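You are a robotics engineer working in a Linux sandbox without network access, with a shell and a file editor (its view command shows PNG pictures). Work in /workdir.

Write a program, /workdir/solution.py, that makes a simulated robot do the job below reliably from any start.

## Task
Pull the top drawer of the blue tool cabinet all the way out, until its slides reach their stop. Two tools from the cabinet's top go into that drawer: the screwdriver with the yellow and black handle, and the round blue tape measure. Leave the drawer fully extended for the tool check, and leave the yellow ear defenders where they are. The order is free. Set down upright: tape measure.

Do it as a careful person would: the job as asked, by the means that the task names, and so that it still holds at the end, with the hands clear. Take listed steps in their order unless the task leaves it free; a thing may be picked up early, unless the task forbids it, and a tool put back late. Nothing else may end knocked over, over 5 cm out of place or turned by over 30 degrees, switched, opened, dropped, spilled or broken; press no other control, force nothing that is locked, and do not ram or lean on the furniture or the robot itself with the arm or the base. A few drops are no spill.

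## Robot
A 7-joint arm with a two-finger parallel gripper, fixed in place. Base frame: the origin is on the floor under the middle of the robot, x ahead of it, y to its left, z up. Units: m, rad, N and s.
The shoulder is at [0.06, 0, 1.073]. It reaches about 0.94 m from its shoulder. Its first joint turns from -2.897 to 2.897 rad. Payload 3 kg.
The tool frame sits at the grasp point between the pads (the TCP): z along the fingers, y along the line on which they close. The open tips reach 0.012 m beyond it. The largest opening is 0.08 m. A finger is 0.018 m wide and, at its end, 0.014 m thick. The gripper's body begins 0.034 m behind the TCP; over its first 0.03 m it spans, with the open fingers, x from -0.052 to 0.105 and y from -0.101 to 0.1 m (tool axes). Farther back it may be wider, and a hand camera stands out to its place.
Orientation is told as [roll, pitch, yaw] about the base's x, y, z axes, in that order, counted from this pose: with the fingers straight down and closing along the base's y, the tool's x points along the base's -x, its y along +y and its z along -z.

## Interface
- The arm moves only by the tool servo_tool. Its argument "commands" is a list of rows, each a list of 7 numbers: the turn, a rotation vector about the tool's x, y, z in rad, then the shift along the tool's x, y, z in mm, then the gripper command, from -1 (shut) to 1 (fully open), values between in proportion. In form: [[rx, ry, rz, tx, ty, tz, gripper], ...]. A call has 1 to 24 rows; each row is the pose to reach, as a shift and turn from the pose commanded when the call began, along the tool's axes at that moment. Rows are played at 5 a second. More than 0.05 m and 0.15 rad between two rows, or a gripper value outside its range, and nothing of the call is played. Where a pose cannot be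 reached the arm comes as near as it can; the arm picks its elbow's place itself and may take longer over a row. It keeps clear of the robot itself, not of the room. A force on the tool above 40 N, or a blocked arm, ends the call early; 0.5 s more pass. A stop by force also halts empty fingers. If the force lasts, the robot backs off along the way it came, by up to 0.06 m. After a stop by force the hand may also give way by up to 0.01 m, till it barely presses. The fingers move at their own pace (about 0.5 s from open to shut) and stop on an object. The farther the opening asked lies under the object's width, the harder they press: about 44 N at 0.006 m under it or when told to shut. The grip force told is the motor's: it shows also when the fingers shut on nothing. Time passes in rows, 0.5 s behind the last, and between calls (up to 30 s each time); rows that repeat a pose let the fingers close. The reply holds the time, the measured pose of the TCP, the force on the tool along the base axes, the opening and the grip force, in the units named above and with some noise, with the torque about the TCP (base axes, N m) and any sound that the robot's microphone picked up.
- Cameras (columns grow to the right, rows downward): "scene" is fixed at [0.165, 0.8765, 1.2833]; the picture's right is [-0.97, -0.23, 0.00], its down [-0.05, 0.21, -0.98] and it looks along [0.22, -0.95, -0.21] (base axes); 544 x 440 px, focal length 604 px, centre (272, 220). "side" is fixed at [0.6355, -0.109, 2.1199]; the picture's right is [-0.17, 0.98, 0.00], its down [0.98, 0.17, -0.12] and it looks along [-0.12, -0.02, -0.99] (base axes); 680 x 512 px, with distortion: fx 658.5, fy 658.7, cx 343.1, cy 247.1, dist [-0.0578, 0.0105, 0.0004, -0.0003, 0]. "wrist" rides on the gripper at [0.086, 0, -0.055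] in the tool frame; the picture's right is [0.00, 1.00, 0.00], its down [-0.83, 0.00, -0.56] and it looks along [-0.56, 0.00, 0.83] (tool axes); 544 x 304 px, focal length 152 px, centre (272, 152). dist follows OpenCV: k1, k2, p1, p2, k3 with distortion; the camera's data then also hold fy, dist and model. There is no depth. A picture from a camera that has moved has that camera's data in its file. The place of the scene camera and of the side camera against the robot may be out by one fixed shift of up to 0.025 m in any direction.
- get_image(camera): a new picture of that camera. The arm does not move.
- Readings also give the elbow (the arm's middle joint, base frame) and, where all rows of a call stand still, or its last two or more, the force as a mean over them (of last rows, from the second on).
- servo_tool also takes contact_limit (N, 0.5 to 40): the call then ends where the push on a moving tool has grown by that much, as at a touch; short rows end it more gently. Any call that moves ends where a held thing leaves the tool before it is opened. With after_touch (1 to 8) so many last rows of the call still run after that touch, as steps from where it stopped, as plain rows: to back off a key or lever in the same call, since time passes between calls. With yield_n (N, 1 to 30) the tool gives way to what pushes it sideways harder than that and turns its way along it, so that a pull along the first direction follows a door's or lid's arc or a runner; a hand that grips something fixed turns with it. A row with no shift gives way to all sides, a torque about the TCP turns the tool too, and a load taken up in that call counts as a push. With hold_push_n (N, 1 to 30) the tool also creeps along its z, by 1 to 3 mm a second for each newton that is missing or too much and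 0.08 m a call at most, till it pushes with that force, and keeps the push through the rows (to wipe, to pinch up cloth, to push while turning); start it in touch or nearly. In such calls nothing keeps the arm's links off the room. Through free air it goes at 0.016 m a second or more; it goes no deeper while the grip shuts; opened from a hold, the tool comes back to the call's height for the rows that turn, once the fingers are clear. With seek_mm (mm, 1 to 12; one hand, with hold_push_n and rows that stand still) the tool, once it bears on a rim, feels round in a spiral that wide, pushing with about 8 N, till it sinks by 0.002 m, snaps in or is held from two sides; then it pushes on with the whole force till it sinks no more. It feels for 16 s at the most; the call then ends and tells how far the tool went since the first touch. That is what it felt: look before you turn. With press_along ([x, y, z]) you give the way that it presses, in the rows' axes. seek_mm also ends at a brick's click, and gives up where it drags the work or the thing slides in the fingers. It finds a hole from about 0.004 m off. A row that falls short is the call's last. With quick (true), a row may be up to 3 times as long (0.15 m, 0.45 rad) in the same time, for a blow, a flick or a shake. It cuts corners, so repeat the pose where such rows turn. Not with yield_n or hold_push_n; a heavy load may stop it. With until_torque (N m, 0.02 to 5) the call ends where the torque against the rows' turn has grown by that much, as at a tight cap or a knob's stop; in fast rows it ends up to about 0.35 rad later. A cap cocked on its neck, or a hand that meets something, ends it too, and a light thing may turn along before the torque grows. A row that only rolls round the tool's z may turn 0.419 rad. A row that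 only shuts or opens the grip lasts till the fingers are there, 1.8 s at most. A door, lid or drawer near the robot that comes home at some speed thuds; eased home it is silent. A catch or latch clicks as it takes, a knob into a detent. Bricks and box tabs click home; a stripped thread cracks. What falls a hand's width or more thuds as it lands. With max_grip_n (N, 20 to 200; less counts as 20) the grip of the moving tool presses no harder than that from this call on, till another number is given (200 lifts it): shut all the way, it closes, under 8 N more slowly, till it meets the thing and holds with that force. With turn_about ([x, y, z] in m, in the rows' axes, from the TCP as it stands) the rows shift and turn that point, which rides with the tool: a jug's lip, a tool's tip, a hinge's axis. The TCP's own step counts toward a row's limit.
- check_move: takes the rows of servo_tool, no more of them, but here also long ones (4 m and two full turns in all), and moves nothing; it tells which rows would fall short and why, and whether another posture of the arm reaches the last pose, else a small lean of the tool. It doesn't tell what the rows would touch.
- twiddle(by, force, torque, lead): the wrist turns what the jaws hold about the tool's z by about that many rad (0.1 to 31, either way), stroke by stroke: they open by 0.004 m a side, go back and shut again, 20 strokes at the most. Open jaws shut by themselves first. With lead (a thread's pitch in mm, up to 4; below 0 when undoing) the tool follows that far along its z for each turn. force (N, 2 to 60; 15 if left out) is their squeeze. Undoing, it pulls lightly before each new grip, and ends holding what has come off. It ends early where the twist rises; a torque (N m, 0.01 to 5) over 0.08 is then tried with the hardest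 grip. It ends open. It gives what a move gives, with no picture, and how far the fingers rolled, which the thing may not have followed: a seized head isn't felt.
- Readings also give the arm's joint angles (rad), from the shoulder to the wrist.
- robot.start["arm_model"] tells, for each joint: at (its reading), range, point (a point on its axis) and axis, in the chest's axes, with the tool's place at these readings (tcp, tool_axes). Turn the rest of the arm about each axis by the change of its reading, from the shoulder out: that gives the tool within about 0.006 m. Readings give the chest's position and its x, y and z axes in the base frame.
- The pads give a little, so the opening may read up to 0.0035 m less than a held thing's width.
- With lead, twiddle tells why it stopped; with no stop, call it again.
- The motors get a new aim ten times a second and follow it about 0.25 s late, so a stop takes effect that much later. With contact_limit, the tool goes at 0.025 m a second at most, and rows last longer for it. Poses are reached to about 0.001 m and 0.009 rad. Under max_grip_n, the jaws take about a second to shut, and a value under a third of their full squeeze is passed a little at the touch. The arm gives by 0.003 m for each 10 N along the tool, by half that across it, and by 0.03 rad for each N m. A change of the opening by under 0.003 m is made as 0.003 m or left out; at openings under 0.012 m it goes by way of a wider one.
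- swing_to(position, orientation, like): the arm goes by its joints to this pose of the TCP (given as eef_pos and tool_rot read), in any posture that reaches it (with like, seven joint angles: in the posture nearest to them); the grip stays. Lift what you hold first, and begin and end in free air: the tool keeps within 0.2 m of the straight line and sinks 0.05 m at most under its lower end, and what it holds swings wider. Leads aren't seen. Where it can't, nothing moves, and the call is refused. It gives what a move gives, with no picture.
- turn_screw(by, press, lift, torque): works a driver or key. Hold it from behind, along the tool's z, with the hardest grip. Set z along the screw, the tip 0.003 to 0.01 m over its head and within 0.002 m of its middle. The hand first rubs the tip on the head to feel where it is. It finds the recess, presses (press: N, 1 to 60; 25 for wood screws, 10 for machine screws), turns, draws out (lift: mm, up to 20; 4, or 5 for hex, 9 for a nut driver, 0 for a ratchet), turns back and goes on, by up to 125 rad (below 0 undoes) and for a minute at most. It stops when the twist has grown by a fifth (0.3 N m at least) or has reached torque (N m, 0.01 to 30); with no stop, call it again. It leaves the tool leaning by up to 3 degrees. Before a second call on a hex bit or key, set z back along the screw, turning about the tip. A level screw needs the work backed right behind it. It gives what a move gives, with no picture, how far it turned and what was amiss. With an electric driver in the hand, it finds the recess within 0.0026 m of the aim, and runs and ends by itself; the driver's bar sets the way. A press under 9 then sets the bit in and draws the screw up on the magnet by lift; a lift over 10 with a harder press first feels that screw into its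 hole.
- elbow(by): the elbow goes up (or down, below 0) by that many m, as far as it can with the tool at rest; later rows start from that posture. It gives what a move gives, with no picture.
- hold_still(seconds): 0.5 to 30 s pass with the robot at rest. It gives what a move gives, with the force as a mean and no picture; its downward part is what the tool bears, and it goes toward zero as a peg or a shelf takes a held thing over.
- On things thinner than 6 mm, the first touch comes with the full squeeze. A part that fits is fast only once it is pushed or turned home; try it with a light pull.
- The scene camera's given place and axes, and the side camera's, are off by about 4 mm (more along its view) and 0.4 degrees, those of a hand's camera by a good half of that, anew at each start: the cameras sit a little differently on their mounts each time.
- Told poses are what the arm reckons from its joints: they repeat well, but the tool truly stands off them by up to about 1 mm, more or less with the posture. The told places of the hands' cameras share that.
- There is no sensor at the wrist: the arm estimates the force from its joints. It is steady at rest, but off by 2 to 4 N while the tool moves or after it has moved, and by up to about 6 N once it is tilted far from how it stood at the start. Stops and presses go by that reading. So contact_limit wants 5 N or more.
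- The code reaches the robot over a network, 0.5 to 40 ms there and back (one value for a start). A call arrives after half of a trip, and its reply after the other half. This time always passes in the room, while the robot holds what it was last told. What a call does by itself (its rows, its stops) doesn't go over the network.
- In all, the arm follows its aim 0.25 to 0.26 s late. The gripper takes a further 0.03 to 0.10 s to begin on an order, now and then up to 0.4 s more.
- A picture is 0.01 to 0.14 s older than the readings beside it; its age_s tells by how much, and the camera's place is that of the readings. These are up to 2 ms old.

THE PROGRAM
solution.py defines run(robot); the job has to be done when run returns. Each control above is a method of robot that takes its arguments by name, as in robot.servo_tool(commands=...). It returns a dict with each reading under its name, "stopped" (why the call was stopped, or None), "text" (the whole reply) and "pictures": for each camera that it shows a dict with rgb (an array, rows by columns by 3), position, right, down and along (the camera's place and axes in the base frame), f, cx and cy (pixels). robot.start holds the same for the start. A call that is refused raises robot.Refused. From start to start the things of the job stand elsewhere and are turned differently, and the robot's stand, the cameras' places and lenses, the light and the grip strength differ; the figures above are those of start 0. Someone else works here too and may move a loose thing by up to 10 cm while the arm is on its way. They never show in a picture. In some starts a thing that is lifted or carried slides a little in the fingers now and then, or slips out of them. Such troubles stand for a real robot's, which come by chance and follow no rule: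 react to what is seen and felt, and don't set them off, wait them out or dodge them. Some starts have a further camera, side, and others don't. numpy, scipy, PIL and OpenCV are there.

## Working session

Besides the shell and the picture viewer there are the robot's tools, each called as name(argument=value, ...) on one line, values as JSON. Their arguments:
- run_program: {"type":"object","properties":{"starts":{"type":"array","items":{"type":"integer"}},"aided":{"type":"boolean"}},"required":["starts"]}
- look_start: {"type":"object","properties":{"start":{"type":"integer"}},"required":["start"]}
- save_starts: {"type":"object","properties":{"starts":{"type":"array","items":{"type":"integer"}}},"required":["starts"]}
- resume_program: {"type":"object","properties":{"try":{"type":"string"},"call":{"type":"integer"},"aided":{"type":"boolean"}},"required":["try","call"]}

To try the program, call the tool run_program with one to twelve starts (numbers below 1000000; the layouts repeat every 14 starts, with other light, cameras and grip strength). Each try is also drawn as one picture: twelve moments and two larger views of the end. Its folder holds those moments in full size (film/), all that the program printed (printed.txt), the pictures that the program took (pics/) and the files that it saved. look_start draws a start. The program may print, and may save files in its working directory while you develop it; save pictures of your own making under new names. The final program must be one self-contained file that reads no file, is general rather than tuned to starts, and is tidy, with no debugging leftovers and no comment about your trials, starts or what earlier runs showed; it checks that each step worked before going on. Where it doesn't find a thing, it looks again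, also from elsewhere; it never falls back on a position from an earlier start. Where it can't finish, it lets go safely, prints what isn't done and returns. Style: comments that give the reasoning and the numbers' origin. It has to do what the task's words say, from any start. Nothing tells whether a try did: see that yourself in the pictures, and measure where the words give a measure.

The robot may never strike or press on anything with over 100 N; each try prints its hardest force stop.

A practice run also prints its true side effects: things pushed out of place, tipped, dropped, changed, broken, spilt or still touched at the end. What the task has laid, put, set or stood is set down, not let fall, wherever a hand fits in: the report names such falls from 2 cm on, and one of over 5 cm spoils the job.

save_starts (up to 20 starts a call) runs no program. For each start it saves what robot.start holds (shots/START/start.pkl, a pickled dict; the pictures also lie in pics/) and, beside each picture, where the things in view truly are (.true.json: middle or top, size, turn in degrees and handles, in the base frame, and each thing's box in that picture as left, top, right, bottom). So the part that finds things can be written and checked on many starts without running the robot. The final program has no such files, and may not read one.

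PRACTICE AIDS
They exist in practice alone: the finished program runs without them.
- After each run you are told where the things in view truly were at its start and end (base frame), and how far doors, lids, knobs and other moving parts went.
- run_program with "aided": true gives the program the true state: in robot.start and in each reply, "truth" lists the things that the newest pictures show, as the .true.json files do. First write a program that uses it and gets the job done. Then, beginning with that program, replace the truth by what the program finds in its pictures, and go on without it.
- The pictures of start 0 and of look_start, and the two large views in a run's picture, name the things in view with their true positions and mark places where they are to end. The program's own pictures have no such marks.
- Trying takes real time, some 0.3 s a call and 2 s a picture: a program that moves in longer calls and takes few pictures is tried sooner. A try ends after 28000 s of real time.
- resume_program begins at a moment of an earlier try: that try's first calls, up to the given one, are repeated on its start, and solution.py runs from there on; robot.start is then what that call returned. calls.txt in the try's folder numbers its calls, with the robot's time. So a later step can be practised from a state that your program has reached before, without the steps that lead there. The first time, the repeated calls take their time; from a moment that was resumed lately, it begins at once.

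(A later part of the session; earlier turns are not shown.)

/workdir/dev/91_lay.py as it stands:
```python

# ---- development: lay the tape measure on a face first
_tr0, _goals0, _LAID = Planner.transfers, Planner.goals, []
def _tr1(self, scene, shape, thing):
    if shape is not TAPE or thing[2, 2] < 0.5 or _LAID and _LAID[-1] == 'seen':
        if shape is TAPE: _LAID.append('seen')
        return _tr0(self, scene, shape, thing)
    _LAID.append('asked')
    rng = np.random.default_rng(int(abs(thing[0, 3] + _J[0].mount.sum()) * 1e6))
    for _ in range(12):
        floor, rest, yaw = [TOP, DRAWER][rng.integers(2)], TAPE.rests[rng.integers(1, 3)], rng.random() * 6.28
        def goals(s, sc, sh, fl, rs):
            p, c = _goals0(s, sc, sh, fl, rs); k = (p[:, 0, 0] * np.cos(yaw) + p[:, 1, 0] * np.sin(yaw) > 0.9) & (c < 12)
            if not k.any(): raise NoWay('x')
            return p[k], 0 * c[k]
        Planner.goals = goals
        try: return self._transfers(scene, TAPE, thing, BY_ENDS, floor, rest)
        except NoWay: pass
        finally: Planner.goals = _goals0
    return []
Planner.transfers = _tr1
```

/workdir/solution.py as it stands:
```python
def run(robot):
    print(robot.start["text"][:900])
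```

View /workdir/pics/z.png

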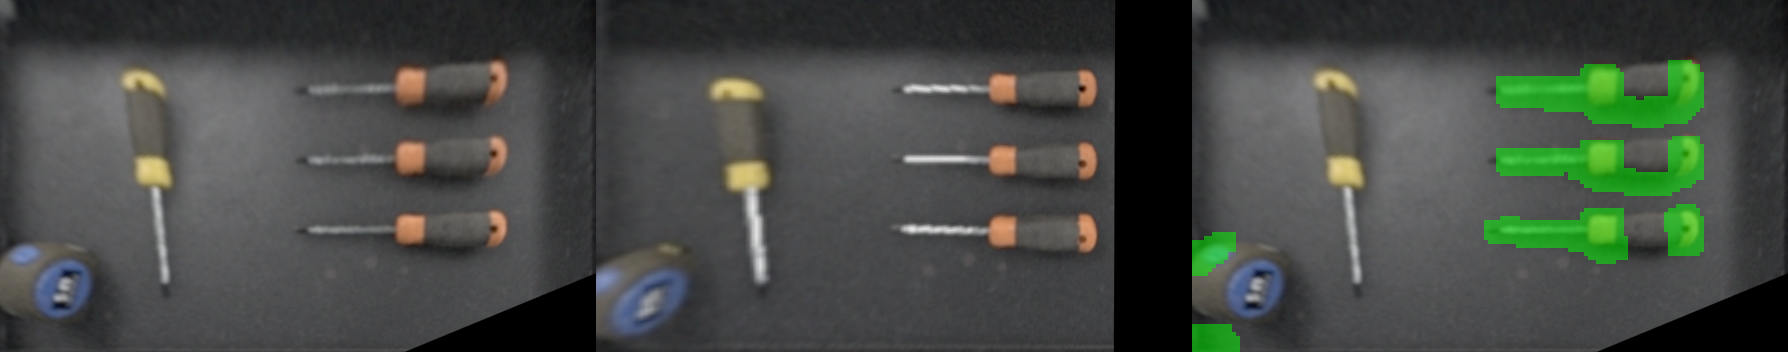

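```bash
cd /workdir && ls && cat build.sh && wc -l src/* && cat src/10_head.py src/20_see.py
```

```text
build.sh
dev
pics
runs
shots
solution.py
src
start0
summ.py
#!/bin/bash
cd /workdir
case "$1" in
  final) cat src/*.py > solution.py;;
  lay) cat src/*.py dev/90_debug.py dev/91_lay.py > solution.py;;
  *) cat src/*.py dev/90_debug.py > solution.py;;
esac
python -c "import ast;ast.parse(open('solution.py').read())" && wc -l solution.py
  125 src/10_head.py
  392 src/20_see.py
  146 src/30_arm.py
  314 src/40_plan.py
  290 src/50_job.py
 1267 total
"""Pull the top drawer of the blue tool cabinet out to its stop and set the tape
measure (upright) and the yellow screwdriver down in it.

Only the wrist camera is used: it is there at every start and is the best placed.
The cabinet is found by its blue rim, the loose things by fitting small coloured
models to the pictures. Every movement is rehearsed on a model of the arm and of
the cabinet first, and whatever comes near a surface goes slowly and by touch.
All lengths are in metres, all angles in radians.
"""
import copy
import itertools
from collections import namedtuple

import cv2
import numpy as np
from scipy import ndimage
from scipy.spatial.transform import Rotation

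X, Y, Z = np.eye(3)

# The cabinet, measured by touch and by triangulation. Its own frame has the origin
# on the floor under the middle of the front face; u points out of the front, the
# way that the drawer opens, and v along the front.
WIDTH, DEPTH, RIM = 0.680, 0.460, 0.008
MAT_Z, RIM_Z = 0.960, 0.970
BAR_V, BAR_Z = 0.410, 0.900          # the push bar on its side
# The drawer. Its pull is an L-shaped strip, a flat plate with a lip hanging down.
TRAVEL = 0.375                       # what the slides allow; the stop itself is felt
FLOOR_Z, WALL_Z, FRONT_Z = 0.852, 0.912, 0.931
INSIDE_V, FRONT_V, FRONT_THICK = 0.300, 0.310, 0.018
PULL_V, PULL_OUT = 0.293, 0.034      # half the pull's length; how far it stands out
LIP_Z, LIP_HEIGHT = 0.916, 0.024     # the lip's middle, and what the jaws read on it

# Where things can rest: the height, and the least and greatest (u, v).
Floor = namedtuple("Floor", "height low high")
TOP = Floor(MAT_Z, (-DEPTH, -WIDTH / 2), (0.0, WIDTH / 2))
DRAWER = Floor(FLOOR_Z, (-0.030, -INSIDE_V), (TRAVEL - FRONT_THICK, INSIDE_V))

FULL_OPENING = 0.080
WRIST = 0.207                        # from the TCP back to the wrist's axis


class Setback(Exception):
    """A step did not work out; the caller looks again and has another go."""


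class NoWay(Setback):
    """Every way of doing a step is out of reach or has no room."""


# ---------------------------------------------------------------- poses (4 x 4)

def pose(position=(0, 0, 0), turn=(0, 0, 0)):
    """Poses from positions and rotation vectors; both may be stacked."""
    position, turn = np.broadcast_arrays(np.asarray(position, float), np.asarray(turn, float))
    result = np.zeros(position.shape[:-1] + (4, 4))
    rotations = Rotation.from_rotvec(turn.reshape(-1, 3).copy()).as_matrix()
    result[..., :3, :3] = rotations.reshape(position.shape[:-1] + (3, 3))
    result[..., :3, 3] = position
    result[..., 3, 3] = 1
    return result


def tool_pose(position, z_axis, x_axis):
    """The pose with the fingers along z_axis and the camera on the side of x_axis."""
    result = pose(position)
    result[:3, :3] = np.column_stack([x_axis, np.cross(z_axis, x_axis), z_axis])
    return result


def shifted(poses, offset):
    """The same poses, moved by an offset along the base's axes."""
    return poses + pose(offset) - np.eye(4)


def turned(poses, turn):
    """The same poses, turned on the spot about the base's axes."""
    result = pose(turn=turn) @ poses
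    result[..., :3, 3] = poses[..., :3, 3]
    return result


def turn_of(rotations):
    return Rotation.from_matrix(rotations.reshape(-1, 3, 3)).as_rotvec().reshape(rotations.shape[:-1])


def difference(start, end):
    """The shift and the turn, along the base's axes, that lead from start to end."""
    return (end[..., :3, 3] - start[..., :3, 3],
            turn_of(end[..., :3, :3] @ np.swapaxes(start[..., :3, :3], -1, -2)))


def gap(start, end):
    """How far two poses are apart; 0.1 rad counts as 0.01 m."""
    shift, turn = difference(start, end)
    return length(shift) + 0.1 * length(turn)


def between(start, end, share):
    shift, turn = difference(start, end)
    return shifted(turned(start, share * turn), share * shift)


def apply(poses, points):
    """Points (n, 3) carried by each of the poses: (..., n, 3)."""
    return points @ np.swapaxes(poses[..., :3, :3], -1, -2) + poses[..., None, :3, 3]


def length(vectors):
    return np.linalg.norm(vectors, axis=-1)


def lattice(*axes):
    """All combinations of the given values, one row each."""
    return np.stack(np.meshgrid(*axes, indexing="ij"), -1).reshape(-1, len(axes)).astype(float)


def ramp(values, zero, one):
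    return np.clip((values - zero) / (one - zero), 0, 1)


def spots_on(floor, spacing):
    """Points all over a floor, in the cabinet's frame."""
    return lattice(*[np.arange(low + 0.015, high - 0.014, spacing) for low, high in zip(floor.low, floor.high)],
                   [floor.height])


# ---------------------------------------------------------------- pictures

# Colour classes, then two plain measures: log brightness, and blue less red.
BLUE, BROWN, YELLOW, ORANGE, STEEL, DARK, GREY, PALE, ANY, LIGHT, BLUENESS = range(11)


def finger_corners(opening, side):
    """Corners of one finger in the tool frame: 14 mm thick at the tip, 27 at the root."""
    return np.array([[x * half, side * (opening / 2 + y * thick), z]
                     for z, half, thick in ((0.0125, 0.009, 0.014), (-0.006, 0.009, 0.015),
                                            (-0.022, 0.010, 0.027), (-0.040, 0.011, 0.027))
                     for x in (-1, 1) for y in (0, 1)])


class View:
    """A wrist picture as evidence per colour class: 1 for, -1 against, 0 not seen.

    mount is the camera's shift from its told place, along its own axes.
    """

    def __init__(self, picture, tool, opening, mount=(0, 0, 0)):
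        self.tool = tool
        self.axes = np.array([picture["right"], picture["down"], picture["along"]], float)
        self.origin = np.add(picture["position"], mount @ self.axes)
        self.focal = np.array([picture["f"], picture.get("fy", picture["f"])])
        self.centre = np.array([picture["cx"], picture["cy"]]) - 0.5
        rgb = np.ascontiguousarray(picture["rgb"])
        if "dist" in picture:
            matrix = np.eye(3)
            matrix[:2, :2], matrix[:2, 2] = np.diag(self.focal), self.centre
            rgb = cv2.undistort(rgb, matrix, np.array(picture["dist"], float))
        self.evidence = self._evidence(rgb)
        self.evidence[self._hidden(rgb.shape[:2], opening), :LIGHT] = 0

    @staticmethod
    def _evidence(rgb):
        # Logarithms of colour ratios do not depend on the brightness. Counted from the
        # grey mat, log(red / blue) is about 0.2 on the tools' brown-black rubber, over
        # 0.7 on yellow and orange, and under -0.5 on the blue paint and plastic.
        smooth = cv2.GaussianBlur(rgb.astype(np.float32), (0, 0), 0.7) + 6
        red, green, blue = np.moveaxis(np.log(smooth), -1, 0)
        warm, greenish, light = red - blue, green - (red + blue) / 2, smooth.mean(-1)
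        mat = (abs(warm) < 0.2) & (abs(greenish) < 0.08) & (light < 110)
        level = np.median(light)
        if mat.any():
            warm, greenish = warm - np.median(warm[mat]), greenish - np.median(greenish[mat])
            level = np.median(light[mat])
        around = cv2.medianBlur(np.clip(light, 1, 255).astype(np.uint8), 15).astype(np.float32)
        strong = ramp(warm, 0.40, 0.65)
        # Red exceeds green by about a fifth on yellow and by over half on orange.
        yellow = ramp(red - green, 0.42, 0.30)
        classes = {BLUE: ramp(-warm, 0.10, 0.40) * ramp(-warm / 2 - greenish, 0.0, 0.12),
                   BROWN: ramp(warm, 0.05, 0.14) * (1 - strong),
                   YELLOW: strong * yellow,
                   ORANGE: strong * (1 - yellow),
                   STEEL: ramp(abs(np.log((light + 10) / (around + 10))), 0.09, 0.30),
                   DARK: ramp(light / level, 0.85, 0.55),
                   GREY: ramp(abs(warm), 0.22, 0.10) * ramp(greenish, 0.13, 0.07),
                   PALE: ramp(light / level, 1.2, 1.7) * ramp(abs(warm), 0.30, 0.15)}
        evidence = np.zeros(warm.shape + (BLUENESS + 1,), np.float32)
        for colour, share in classes.items():
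            evidence[..., colour] = 2 * share - 1
        evidence[..., LIGHT] = np.log(light)
        evidence[..., BLUENESS] = -warm * light / level
        return evidence

    def _hidden(self, size, opening):
        """The pixels behind the fingers and the gripper's body, and the border."""
        hidden = np.ones(size, np.uint8)
        hidden[1:-1, 1:-1] = 0
        body = lattice([-0.03, 0.03], [-0.1, 0.1], [-0.036, -0.05])
        for corners in (finger_corners(opening, -1), finger_corners(opening, 1), body):
            pixels = self.project(apply(self.tool, corners))[0]
            cv2.fillConvexPoly(hidden, cv2.convexHull(pixels.round().astype(np.int32)), 1)
        return cv2.dilate(hidden, np.ones((3, 3), np.uint8)) > 0

    def without(self, points):
        """The same view with a thing that is accounted for blanked out."""
        pixels, depth = self.project(points)
        covered = np.zeros(self.evidence.shape[:2], np.uint8)
        if (depth > 0.02).all():
            outline = cv2.convexHull(pixels.round().astype(np.int32))
            cv2.polylines(cv2.fillConvexPoly(covered, outline, 1), [outline], True, 1, 5)
        rest = copy.copy(self)
        rest.evidence = self.evidence * (covered == 0)[..., None]
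        return rest

    def project(self, points):
        local = (points - self.origin) @ self.axes.T
        depth = local[..., 2]
        return local[..., :2] / np.maximum(depth, 1e-3)[..., None] * self.focal + self.centre, depth

    def read(self, points, colour):
        """The evidence for a colour (one, or one per point) where the points appear."""
        pixels, depth = self.project(points)
        rows, columns, _ = self.evidence.shape
        x = np.clip(pixels[..., 0], 0, columns - 1.001)
        y = np.clip(pixels[..., 1], 0, rows - 1.001)
        i, j = y.astype(int), x.astype(int)
        y, x, seen = y - i, x - j, self.evidence
        upper = seen[i, j, colour] * (1 - x) + seen[i, j + 1, colour] * x
        lower = seen[i + 1, j, colour] * (1 - x) + seen[i + 1, j + 1, colour] * x
        return (upper * (1 - y) + lower * y) * (depth > 0.01)


def camera_mount(view, opening):
    """How far the camera sits off its told place, from where it sees the fingers.

    It is often 3 mm and at times 9. The dark pads have sharp edges against the pale
    metal; they are given by their ends (outward from the pad's face, along the
    finger) and a step to their pale side.
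    """
    edges = [((9.0, -5.0), (9.0, 7.5), (0.9, 0)), ((1.0, -6.0), (5.0, -6.0), (0, -0.9)),
             ((7.5, -6.8), (3.0, -11.3), (0.6, -0.6))]
    pale, dark = (np.vstack([np.linspace(a, b, 8) + sign * np.array(step) for a, b, step in edges]) / 1000
                  for sign in (1, -1))
    # The jaws' middle lies 0.8 mm beside the told TCP.
    pale, dark = (apply(view.tool, np.array([(0.009, side * (opening / 2 + y) - 0.0008, z)
                                             for side in (-1, 1) for y, z in points]))
                  for points in (pale, dark))
    mount = np.zeros(3)
    for step, count in ((0.001, 6), (0.0002, 5)):
        mounts = mount + lattice(*[np.arange(-count, count + 1) * step] * 3) * (1, 1, 2)
        shifts = (mounts @ view.axes)[:, None]
        contrast = view.read(pale - shifts, LIGHT) - view.read(dark - shifts, LIGHT)
        mount = mounts[np.argmax(np.tanh(contrast).sum(1))]
    return mount


# ---------------------------------------------------------------- the loose things

Surface = namedtuple("Surface", "points normals colours")


class Shape:
    """A thing as coloured surface points, coarse for searching and fine for fitting.

    solid(x, y, z) gives the distance to the surface (below 0 inside) and the colour;
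    rests lists how the thing can lie, as poses over a floor at height 0, and odds
    what is added to the match of each when they are compared.
    """

    def __init__(self, name, solid, low, high, spacing, rests, odds=(0,)):
        self.name, self.rests, self.odds = name, np.array(rests), odds
        self.fine, self.coarse = (self._sample(solid, low, high, s) for s in (spacing, 3.3 * spacing))

    @staticmethod
    def _sample(solid, low, high, spacing):
        # A lattice set askew spreads the points evenly over flat faces and their edges.
        middle, reach = np.add(low, high) / 2, length(np.subtract(high, low)) / 2
        grid = apply(pose(middle, (0.4, 0.7, 0.2)), lattice(*[np.arange(-reach, reach, spacing)] * 3))
        grid = grid[abs(solid(*grid.T)[0]) < spacing / 2]
        slope = np.stack([solid(*(grid + d).T)[0] - solid(*(grid - d).T)[0] for d in 3e-4 * np.eye(3)], -1)
        normals = slope / np.maximum(length(slope), 1e-9)[:, None]
        points = grid - solid(*grid.T)[0][:, None] * normals
        return Surface(points, normals, solid(*points.T)[1])


def tape_solid(x, y, z):
    """A round case on a flat foot, with a blue disc on each face and a blue lock button.

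    The origin is the discs' centre. A belt clip covers part of one disc and a
    label part of the other.
    """
    radius = np.hypot(x, z)
    outline = np.minimum(radius - 0.035, np.maximum(abs(x - 0.002) - 0.032, z))
    case = np.maximum.reduce([outline, -z - 0.0335, abs(y) - 0.0155])
    button = np.sqrt((x - 0.019) ** 2 + y ** 2 + (z - 0.025) ** 2) - 0.010
    disc = (radius < 0.0275) & (abs(y) > 0.012)
    covered = np.where(y > 0, abs(x) < 0.011, (abs(x) < 0.020) & (abs(z) < 0.012))
    colour = np.select([disc & covered, disc | (button < case)], [ANY, BLUE], BROWN)
    return np.minimum(case, button), colour


def screwdriver_solid(x, y, z):
    """Yellow butt, dark grip, yellow collar, steel shaft; the origin is mid-grip."""
    radius = np.interp(x, [-0.047, -0.040, -0.030, 0.0, 0.020, 0.032, 0.045, 0.058],
                       [0.008, 0.014, 0.0165, 0.0165, 0.0145, 0.012, 0.013, 0.011])
    handle = np.maximum(np.hypot(y, z) - radius, abs(x - 0.0055) - 0.0525)
    shaft = np.maximum(np.hypot(y, z) - 0.003, abs(x - 0.11) - 0.057)
    return np.minimum(handle, shaft), np.select([x > 0.059, abs(x) < 0.0315], [STEEL, BROWN], YELLOW)


def defenders_solid(x, y, z):
    """Two yellow cups, cushion to cushion, and the dark headband lying beside them."""
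    cups = (np.sqrt(((abs(x) - 0.026) / 0.037) ** 2 + (y / 0.050) ** 2 + (z / 0.041) ** 2) - 1) * 0.04
    band = np.maximum.reduce([abs(np.hypot(x, y - 0.088) - 0.050) - 0.006, abs(z + 0.022) - 0.018, 0.07 - y])
    return np.minimum(cups, band), np.select([band < cups, abs(x) > 0.027], [DARK, YELLOW], ANY)


# The tape measure's first rest is upright; after a fall it may lie on a face or, rarely, on an
# end. Being round, it looks much the same on an end as upright, so an end needs a clear lead.
TAPE = Shape("tape measure", tape_solid, (-0.04, -0.02, -0.04), (0.04, 0.02, 0.04), 0.003,
             [pose(0.0335 * Z)] + [pose(height * Z, sign * np.pi / 2 * axis)
                                   for height, axis in ((0.0165, X), (0.034, Y)) for sign in (1, -1)],
             odds=(0, 0, 0, -0.15, -0.15))
SCREWDRIVER = Shape("screwdriver", screwdriver_solid, (-0.05, -0.02, -0.02), (0.17, 0.02, 0.02), 0.0028,
                    [pose(0.0155 * Z)])
DEFENDERS = Shape("ear defenders", defenders_solid, (-0.07, -0.06, -0.05), (0.07, 0.15, 0.05), 0.007,
                  [pose(0.041 * Z)])

Sighting = namedtuple("Sighting", "pose match")


def agreement(surface, poses, views):
    """The evidence summed over a thing's image, and that image's size: (view, pose, colour)."""
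    points = apply(poses, surface.points)
    normals = surface.normals @ np.swapaxes(poses[..., :3, :3], -1, -2)
    members = surface.colours[:, None] == np.setdiff1d(surface.colours, ANY)
    sums, sizes = [], []
    for view in views:
        rays = view.origin - points
        area = np.maximum((normals * rays).sum(-1), 0) / length(rays) ** 3
        sums.append((area * view.read(points, surface.colours)) @ members)
        sizes.append(area @ members)
    return np.array(sums), np.array(sizes)


def match_of(sums, sizes):
    """From -1 to 1. Each colour counts alike, so a thing must show all of its colours."""
    scale = sizes.sum(-1, keepdims=True)
    return ((sums / scale).sum(0) / ((sizes / scale).sum(0) + 1e-3)).mean(-1)


def fit(shape, start, views):
    """Slide and turn a first guess on its floor until it covers the most agreeing pixels.

    A turn of 1 rad is weighed like a shift of 0.04 m, about the size of the things.
    """
    scale = agreement(shape.fine, start, views)[1].sum(-1, keepdims=True)
    moves, best, step = lattice(*[(0, -1, 1)] * 3), start, 0.005
    for _ in range(40):
        poses = shifted(turned(best, moves * Z * step / 0.04), moves * (X + Y) * step)
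        sums, sizes = agreement(shape.fine, poses, views)
        index = np.argmax((sums.sum(-1) / scale).sum(0))
        best, match = poses[index], match_of(sums, sizes)[index]
        if index == 0:
            step /= 2
            if step < 0.0003:
                break
    return Sighting(best, match)


def is_gone(shape, place, view):
    """Whether a view looks down on the place where a thing was, and shows nothing like it there."""
    ray = view.origin - place[:3, 3]
    return ray[2] > 0.3 * length(ray) and match_of(*agreement(shape.coarse, place, [view])) < -0.35


def search(shape, frame, floor, views):
    """The best fit of a thing that rests anywhere on a floor of the cabinet."""
    spots = apply(frame, spots_on(floor, 0.01))
    near = lattice([-0.03, -0.015, 0, 0.015, 0.03], [-0.03, -0.015, 0, 0.015, 0.03], [0.005])
    colours = np.intersect1d(shape.coarse.colours, [BLUE, BROWN, YELLOW])
    bulk = shape.coarse.points[np.isin(shape.coarse.colours, colours)]
    yaws = np.arange(0, 2 * np.pi, np.pi / 8)[:, None] * Z

    def overhangs(poses):
        # Without this, a yellow trolley on the workshop's floor passes for a thing at the edge.
        places = apply(np.linalg.inv(frame) @ poses, bulk)[..., :2]
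        return abs(places - np.clip(places, floor.low, floor.high)).max((-1, -2)) > 0.012

    sightings = []
    for rest, odds in zip(shape.rests, shape.odds):
        # Only spots with all of the thing's hues nearby are worth trying.
        probes = (spots + rest[:3, 3])[:, None] + near
        shares = [sum(np.maximum(view.read(probes, c), 0).mean(-1) for view in views) for c in colours]
        likely = spots[np.argsort(-np.prod(np.add(shares, 0.01), 0))[:400]]
        poses = (pose(likely[:, None], yaws) @ rest).reshape(-1, 4, 4)
        scores = match_of(*agreement(shape.coarse, poses, views)) - 2 * overhangs(poses)
        for _ in range(3):
            start = poses[np.argmax(scores)]
            found = fit(shape, start, views)
            found = found._replace(match=-1.0) if overhangs(found.pose) else found
            sightings.append((found.match + odds, found))
            shift, turn = difference(start, poses)
            scores[(length(shift) < 0.03) & (length(turn) < 0.8)] = -1
            if scores.max() < -0.2:
                break
    return max(sightings, key=lambda rated: rated[0])[1]


# ---------------------------------------------------------------- the cabinet

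def guess_cabinet(views, robot_at):
    """Coarse search of a top view for a grey rectangle with a blue outline."""
    cell, axis = 0.01, np.arange(-1.5, 1.5, 0.01)
    ground = lattice(axis, axis, [RIM_Z]).reshape(len(axis), len(axis), 3)
    blue, grey = (np.clip(sum(view.read(ground, c) for view in views), -1, 1).astype(np.float32)
                  for c in (BLUE, GREY))
    # The rim is narrower than a cell and the yaw is tried in steps, so the blue is widened.
    blue = np.maximum(cv2.dilate(blue, np.ones((3, 3), np.uint8)), -0.3)
    offsets = lattice(*[np.arange(-42, 43) * cell] * 2, [0])
    best = (-np.inf, None)
    for yaw in np.arange(0, np.pi, np.pi / 45):
        u, v, _ = abs(apply(pose(turn=-yaw * Z), offsets)).T
        edge = np.maximum(u - DEPTH / 2, v - WIDTH / 2).reshape(85, 85)
        score = sum(cv2.filter2D(image, -1, (mask / mask.sum()).astype(np.float32))
                    for image, mask in ((blue, abs(edge + RIM / 2) < cell / 2), (grey, edge < -0.02)))
        index = np.unravel_index(np.argmax(score), score.shape)
        if score[index] > best[0]:
            best = (score[index], pose(ground[index] * (1, 1, 0), yaw * Z))
    # Of the two long sides, the front is the one with the pale pull; the robot's side
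    # of the cabinet decides where the pictures do not.
    frames = [best[1] @ pose(turn=flip * Z) @ pose(DEPTH / 2 * X) for flip in (0, np.pi)]
    pull = lattice([PULL_OUT / 2], np.linspace(-0.25, 0.25, 21), [FRONT_Z])
    return max(frames, key=lambda frame: np.sign((robot_at - best[1][:3, 3]) @ frame[:3, 0]) / 2
               + np.mean([view.read(apply(frame, pull), PALE) for view in views]))


def fit_cabinet(frame, views):
    """Fit the frame to the rim's inner edge. Also gives the share of each side that was seen."""
    middle = np.array([-DEPTH / 2, 0, 0])
    sides = [(sign * axis, distance, half) for sign in (1, -1)
             for axis, distance, half in ((X, DEPTH / 2, WIDTH / 2), (Y, WIDTH / 2, DEPTH / 2))]
    for reach in (0.04, 0.02, 0.01):
        offsets = np.arange(-reach, reach, 0.0005)
        rows, seen = [], np.zeros((4, 40), bool)
        for view, (number, (outward, distance, half)) in itertools.product(views, enumerate(sides)):
            line = (middle + (distance - RIM) * outward + RIM_Z * Z
                    + np.linspace(0.02 - half, half - 0.02, 40)[:, None] * np.cross(Z, outward))
            rays = line - apply(np.linalg.inv(frame), view.origin[None])
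            # Seen from inside, the blue goes on down the rim's dim inner face, so the edge
            # may show anywhere on that face: half of it is taken off, half is doubt.
            face = np.maximum(rays @ outward / abs(rays[:, 2]), 0) * (RIM_Z - MAT_Z) / 2
            pixel = length(rays) ** 2 / abs(rays[:, 2]) / view.focal[0]
            points = apply(frame, line[:, None] + (offsets - face[:, None])[..., None] * outward)
            step = np.minimum(pixel, 0.004)[:, None, None] * (frame[:3, :3] @ outward)
            rise = view.read(points + step, BLUENESS) - view.read(points - step, BLUENESS)
            rise *= (view.read(points + step, BLUE) > 0) & (view.read(points - 2.5 * step, GREY) > 0)
            good = rise.max(1) > 0.15
            seen[number] |= good
            rows.append(np.column_stack([np.tile(outward[:2], (40, 1)), np.cross(Z, line - middle) @ outward,
                                         offsets[rise.argmax(1)], 0.001 + pixel / 2 + face])[good])
        slopes, misses, doubts = np.hsplit(np.vstack(rows), [3, 4])
        weights = doubts ** -2
        for _ in range(8):
            # Outliers (things in front of the rim) lose their weight; what is not seen stays put.
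            change = np.linalg.solve((slopes * weights).T @ slopes + 1e3 * np.eye(3), (slopes * weights).T @ misses)
            weights = 1 / (doubts ** 2 + (slopes @ change - misses) ** 2)
        u, v, yaw = change[:, 0]
        frame = frame @ pose(middle + (u, v, 0), yaw * Z) @ pose(-middle)
    return frame, seen.mean(1)


def drawer_extension(frame, views, earlier):
    """How far the drawer is out: where its blue front ends and its pale pull begins.

    Where no view shows that edge, the earlier measure stands.
    """
    places = np.arange(-0.03, TRAVEL + 0.06, 0.001)
    points = apply(frame, lattice(places, np.linspace(-0.27, 0.27, 28), [FRONT_Z - 0.002]))
    edges = []
    for view in views:
        blue, pale = (view.read(points, colour).reshape(len(places), -1) for colour in (BLUE, PALE))
        shown = (blue != 0).sum(1) + 4
        blue, pale = blue.sum(1) / shown, pale.sum(1) / shown
        edges.append([(blue[i - 6:i].mean() - blue[i:i + 6].mean()) / 2 + pale[i + 4:i + 28].mean()
                      for i in range(10, len(places) - 28)])
    # The edge scores 0.7 to 1.6; the cabinet's own blue face, having no pull, 0.4 at most.
    if np.max(edges) < 0.55:
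        return earlier
    return np.clip(places[10 + np.argmax((np.maximum(edges, 0) ** 2).sum(0))] - 0.0005, 0, TRAVEL)


DRAWER_CELLS = lattice(np.arange(1, 89) * 0.004, np.arange(-74, 75) * 0.004, [FLOOR_Z])


def drawer_contents(frame, views, earlier):
    """Which cells of the open drawer's floor are taken; a cell that no view shows stays as it was.

    A cell is taken if, at some height, every view that shows it has a colour or steel there.
    """
    taken = np.zeros(len(DRAWER_CELLS), bool)
    for height in (0.026, 0.015, 0.005):
        points, free, shown = DRAWER_CELLS + height * Z, False, False
        for view in views:
            eye = apply(np.linalg.inv(frame), view.origin[None])[0]
            rim, front, wall = (points + (eye - points) * (z - points[0, 2]) / (eye[2] - points[0, 2])
                                for z in (RIM_Z, FRONT_Z, WALL_Z))
            gaps = np.min([rim[:, 0], TRAVEL - FRONT_THICK - front[:, 0], INSIDE_V - abs(wall[:, 1])], 0)
            marks = np.max([view.read(apply(frame, points), c) for c in (BLUE, YELLOW, ORANGE, STEEL)], 0)
            shown |= (gaps > 0.008) & (marks != 0)
            free |= (gaps > 0.008) & (marks < -0.3)
        taken |= shown & ~free
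    # Grain makes specks; even a bare shaft covers 25 cells.
    labels = ndimage.label(taken.reshape(88, -1), np.ones((3, 3)))[0]
    taken = (labels > 0) & (np.bincount(labels.ravel())[labels] >= 20)
    # Blackened tips and dark grips hardly show against the liner: they add 8 mm all round.
    return ndimage.binary_dilation(taken, np.ones((5, 5))).ravel() | earlier & ~shown
```

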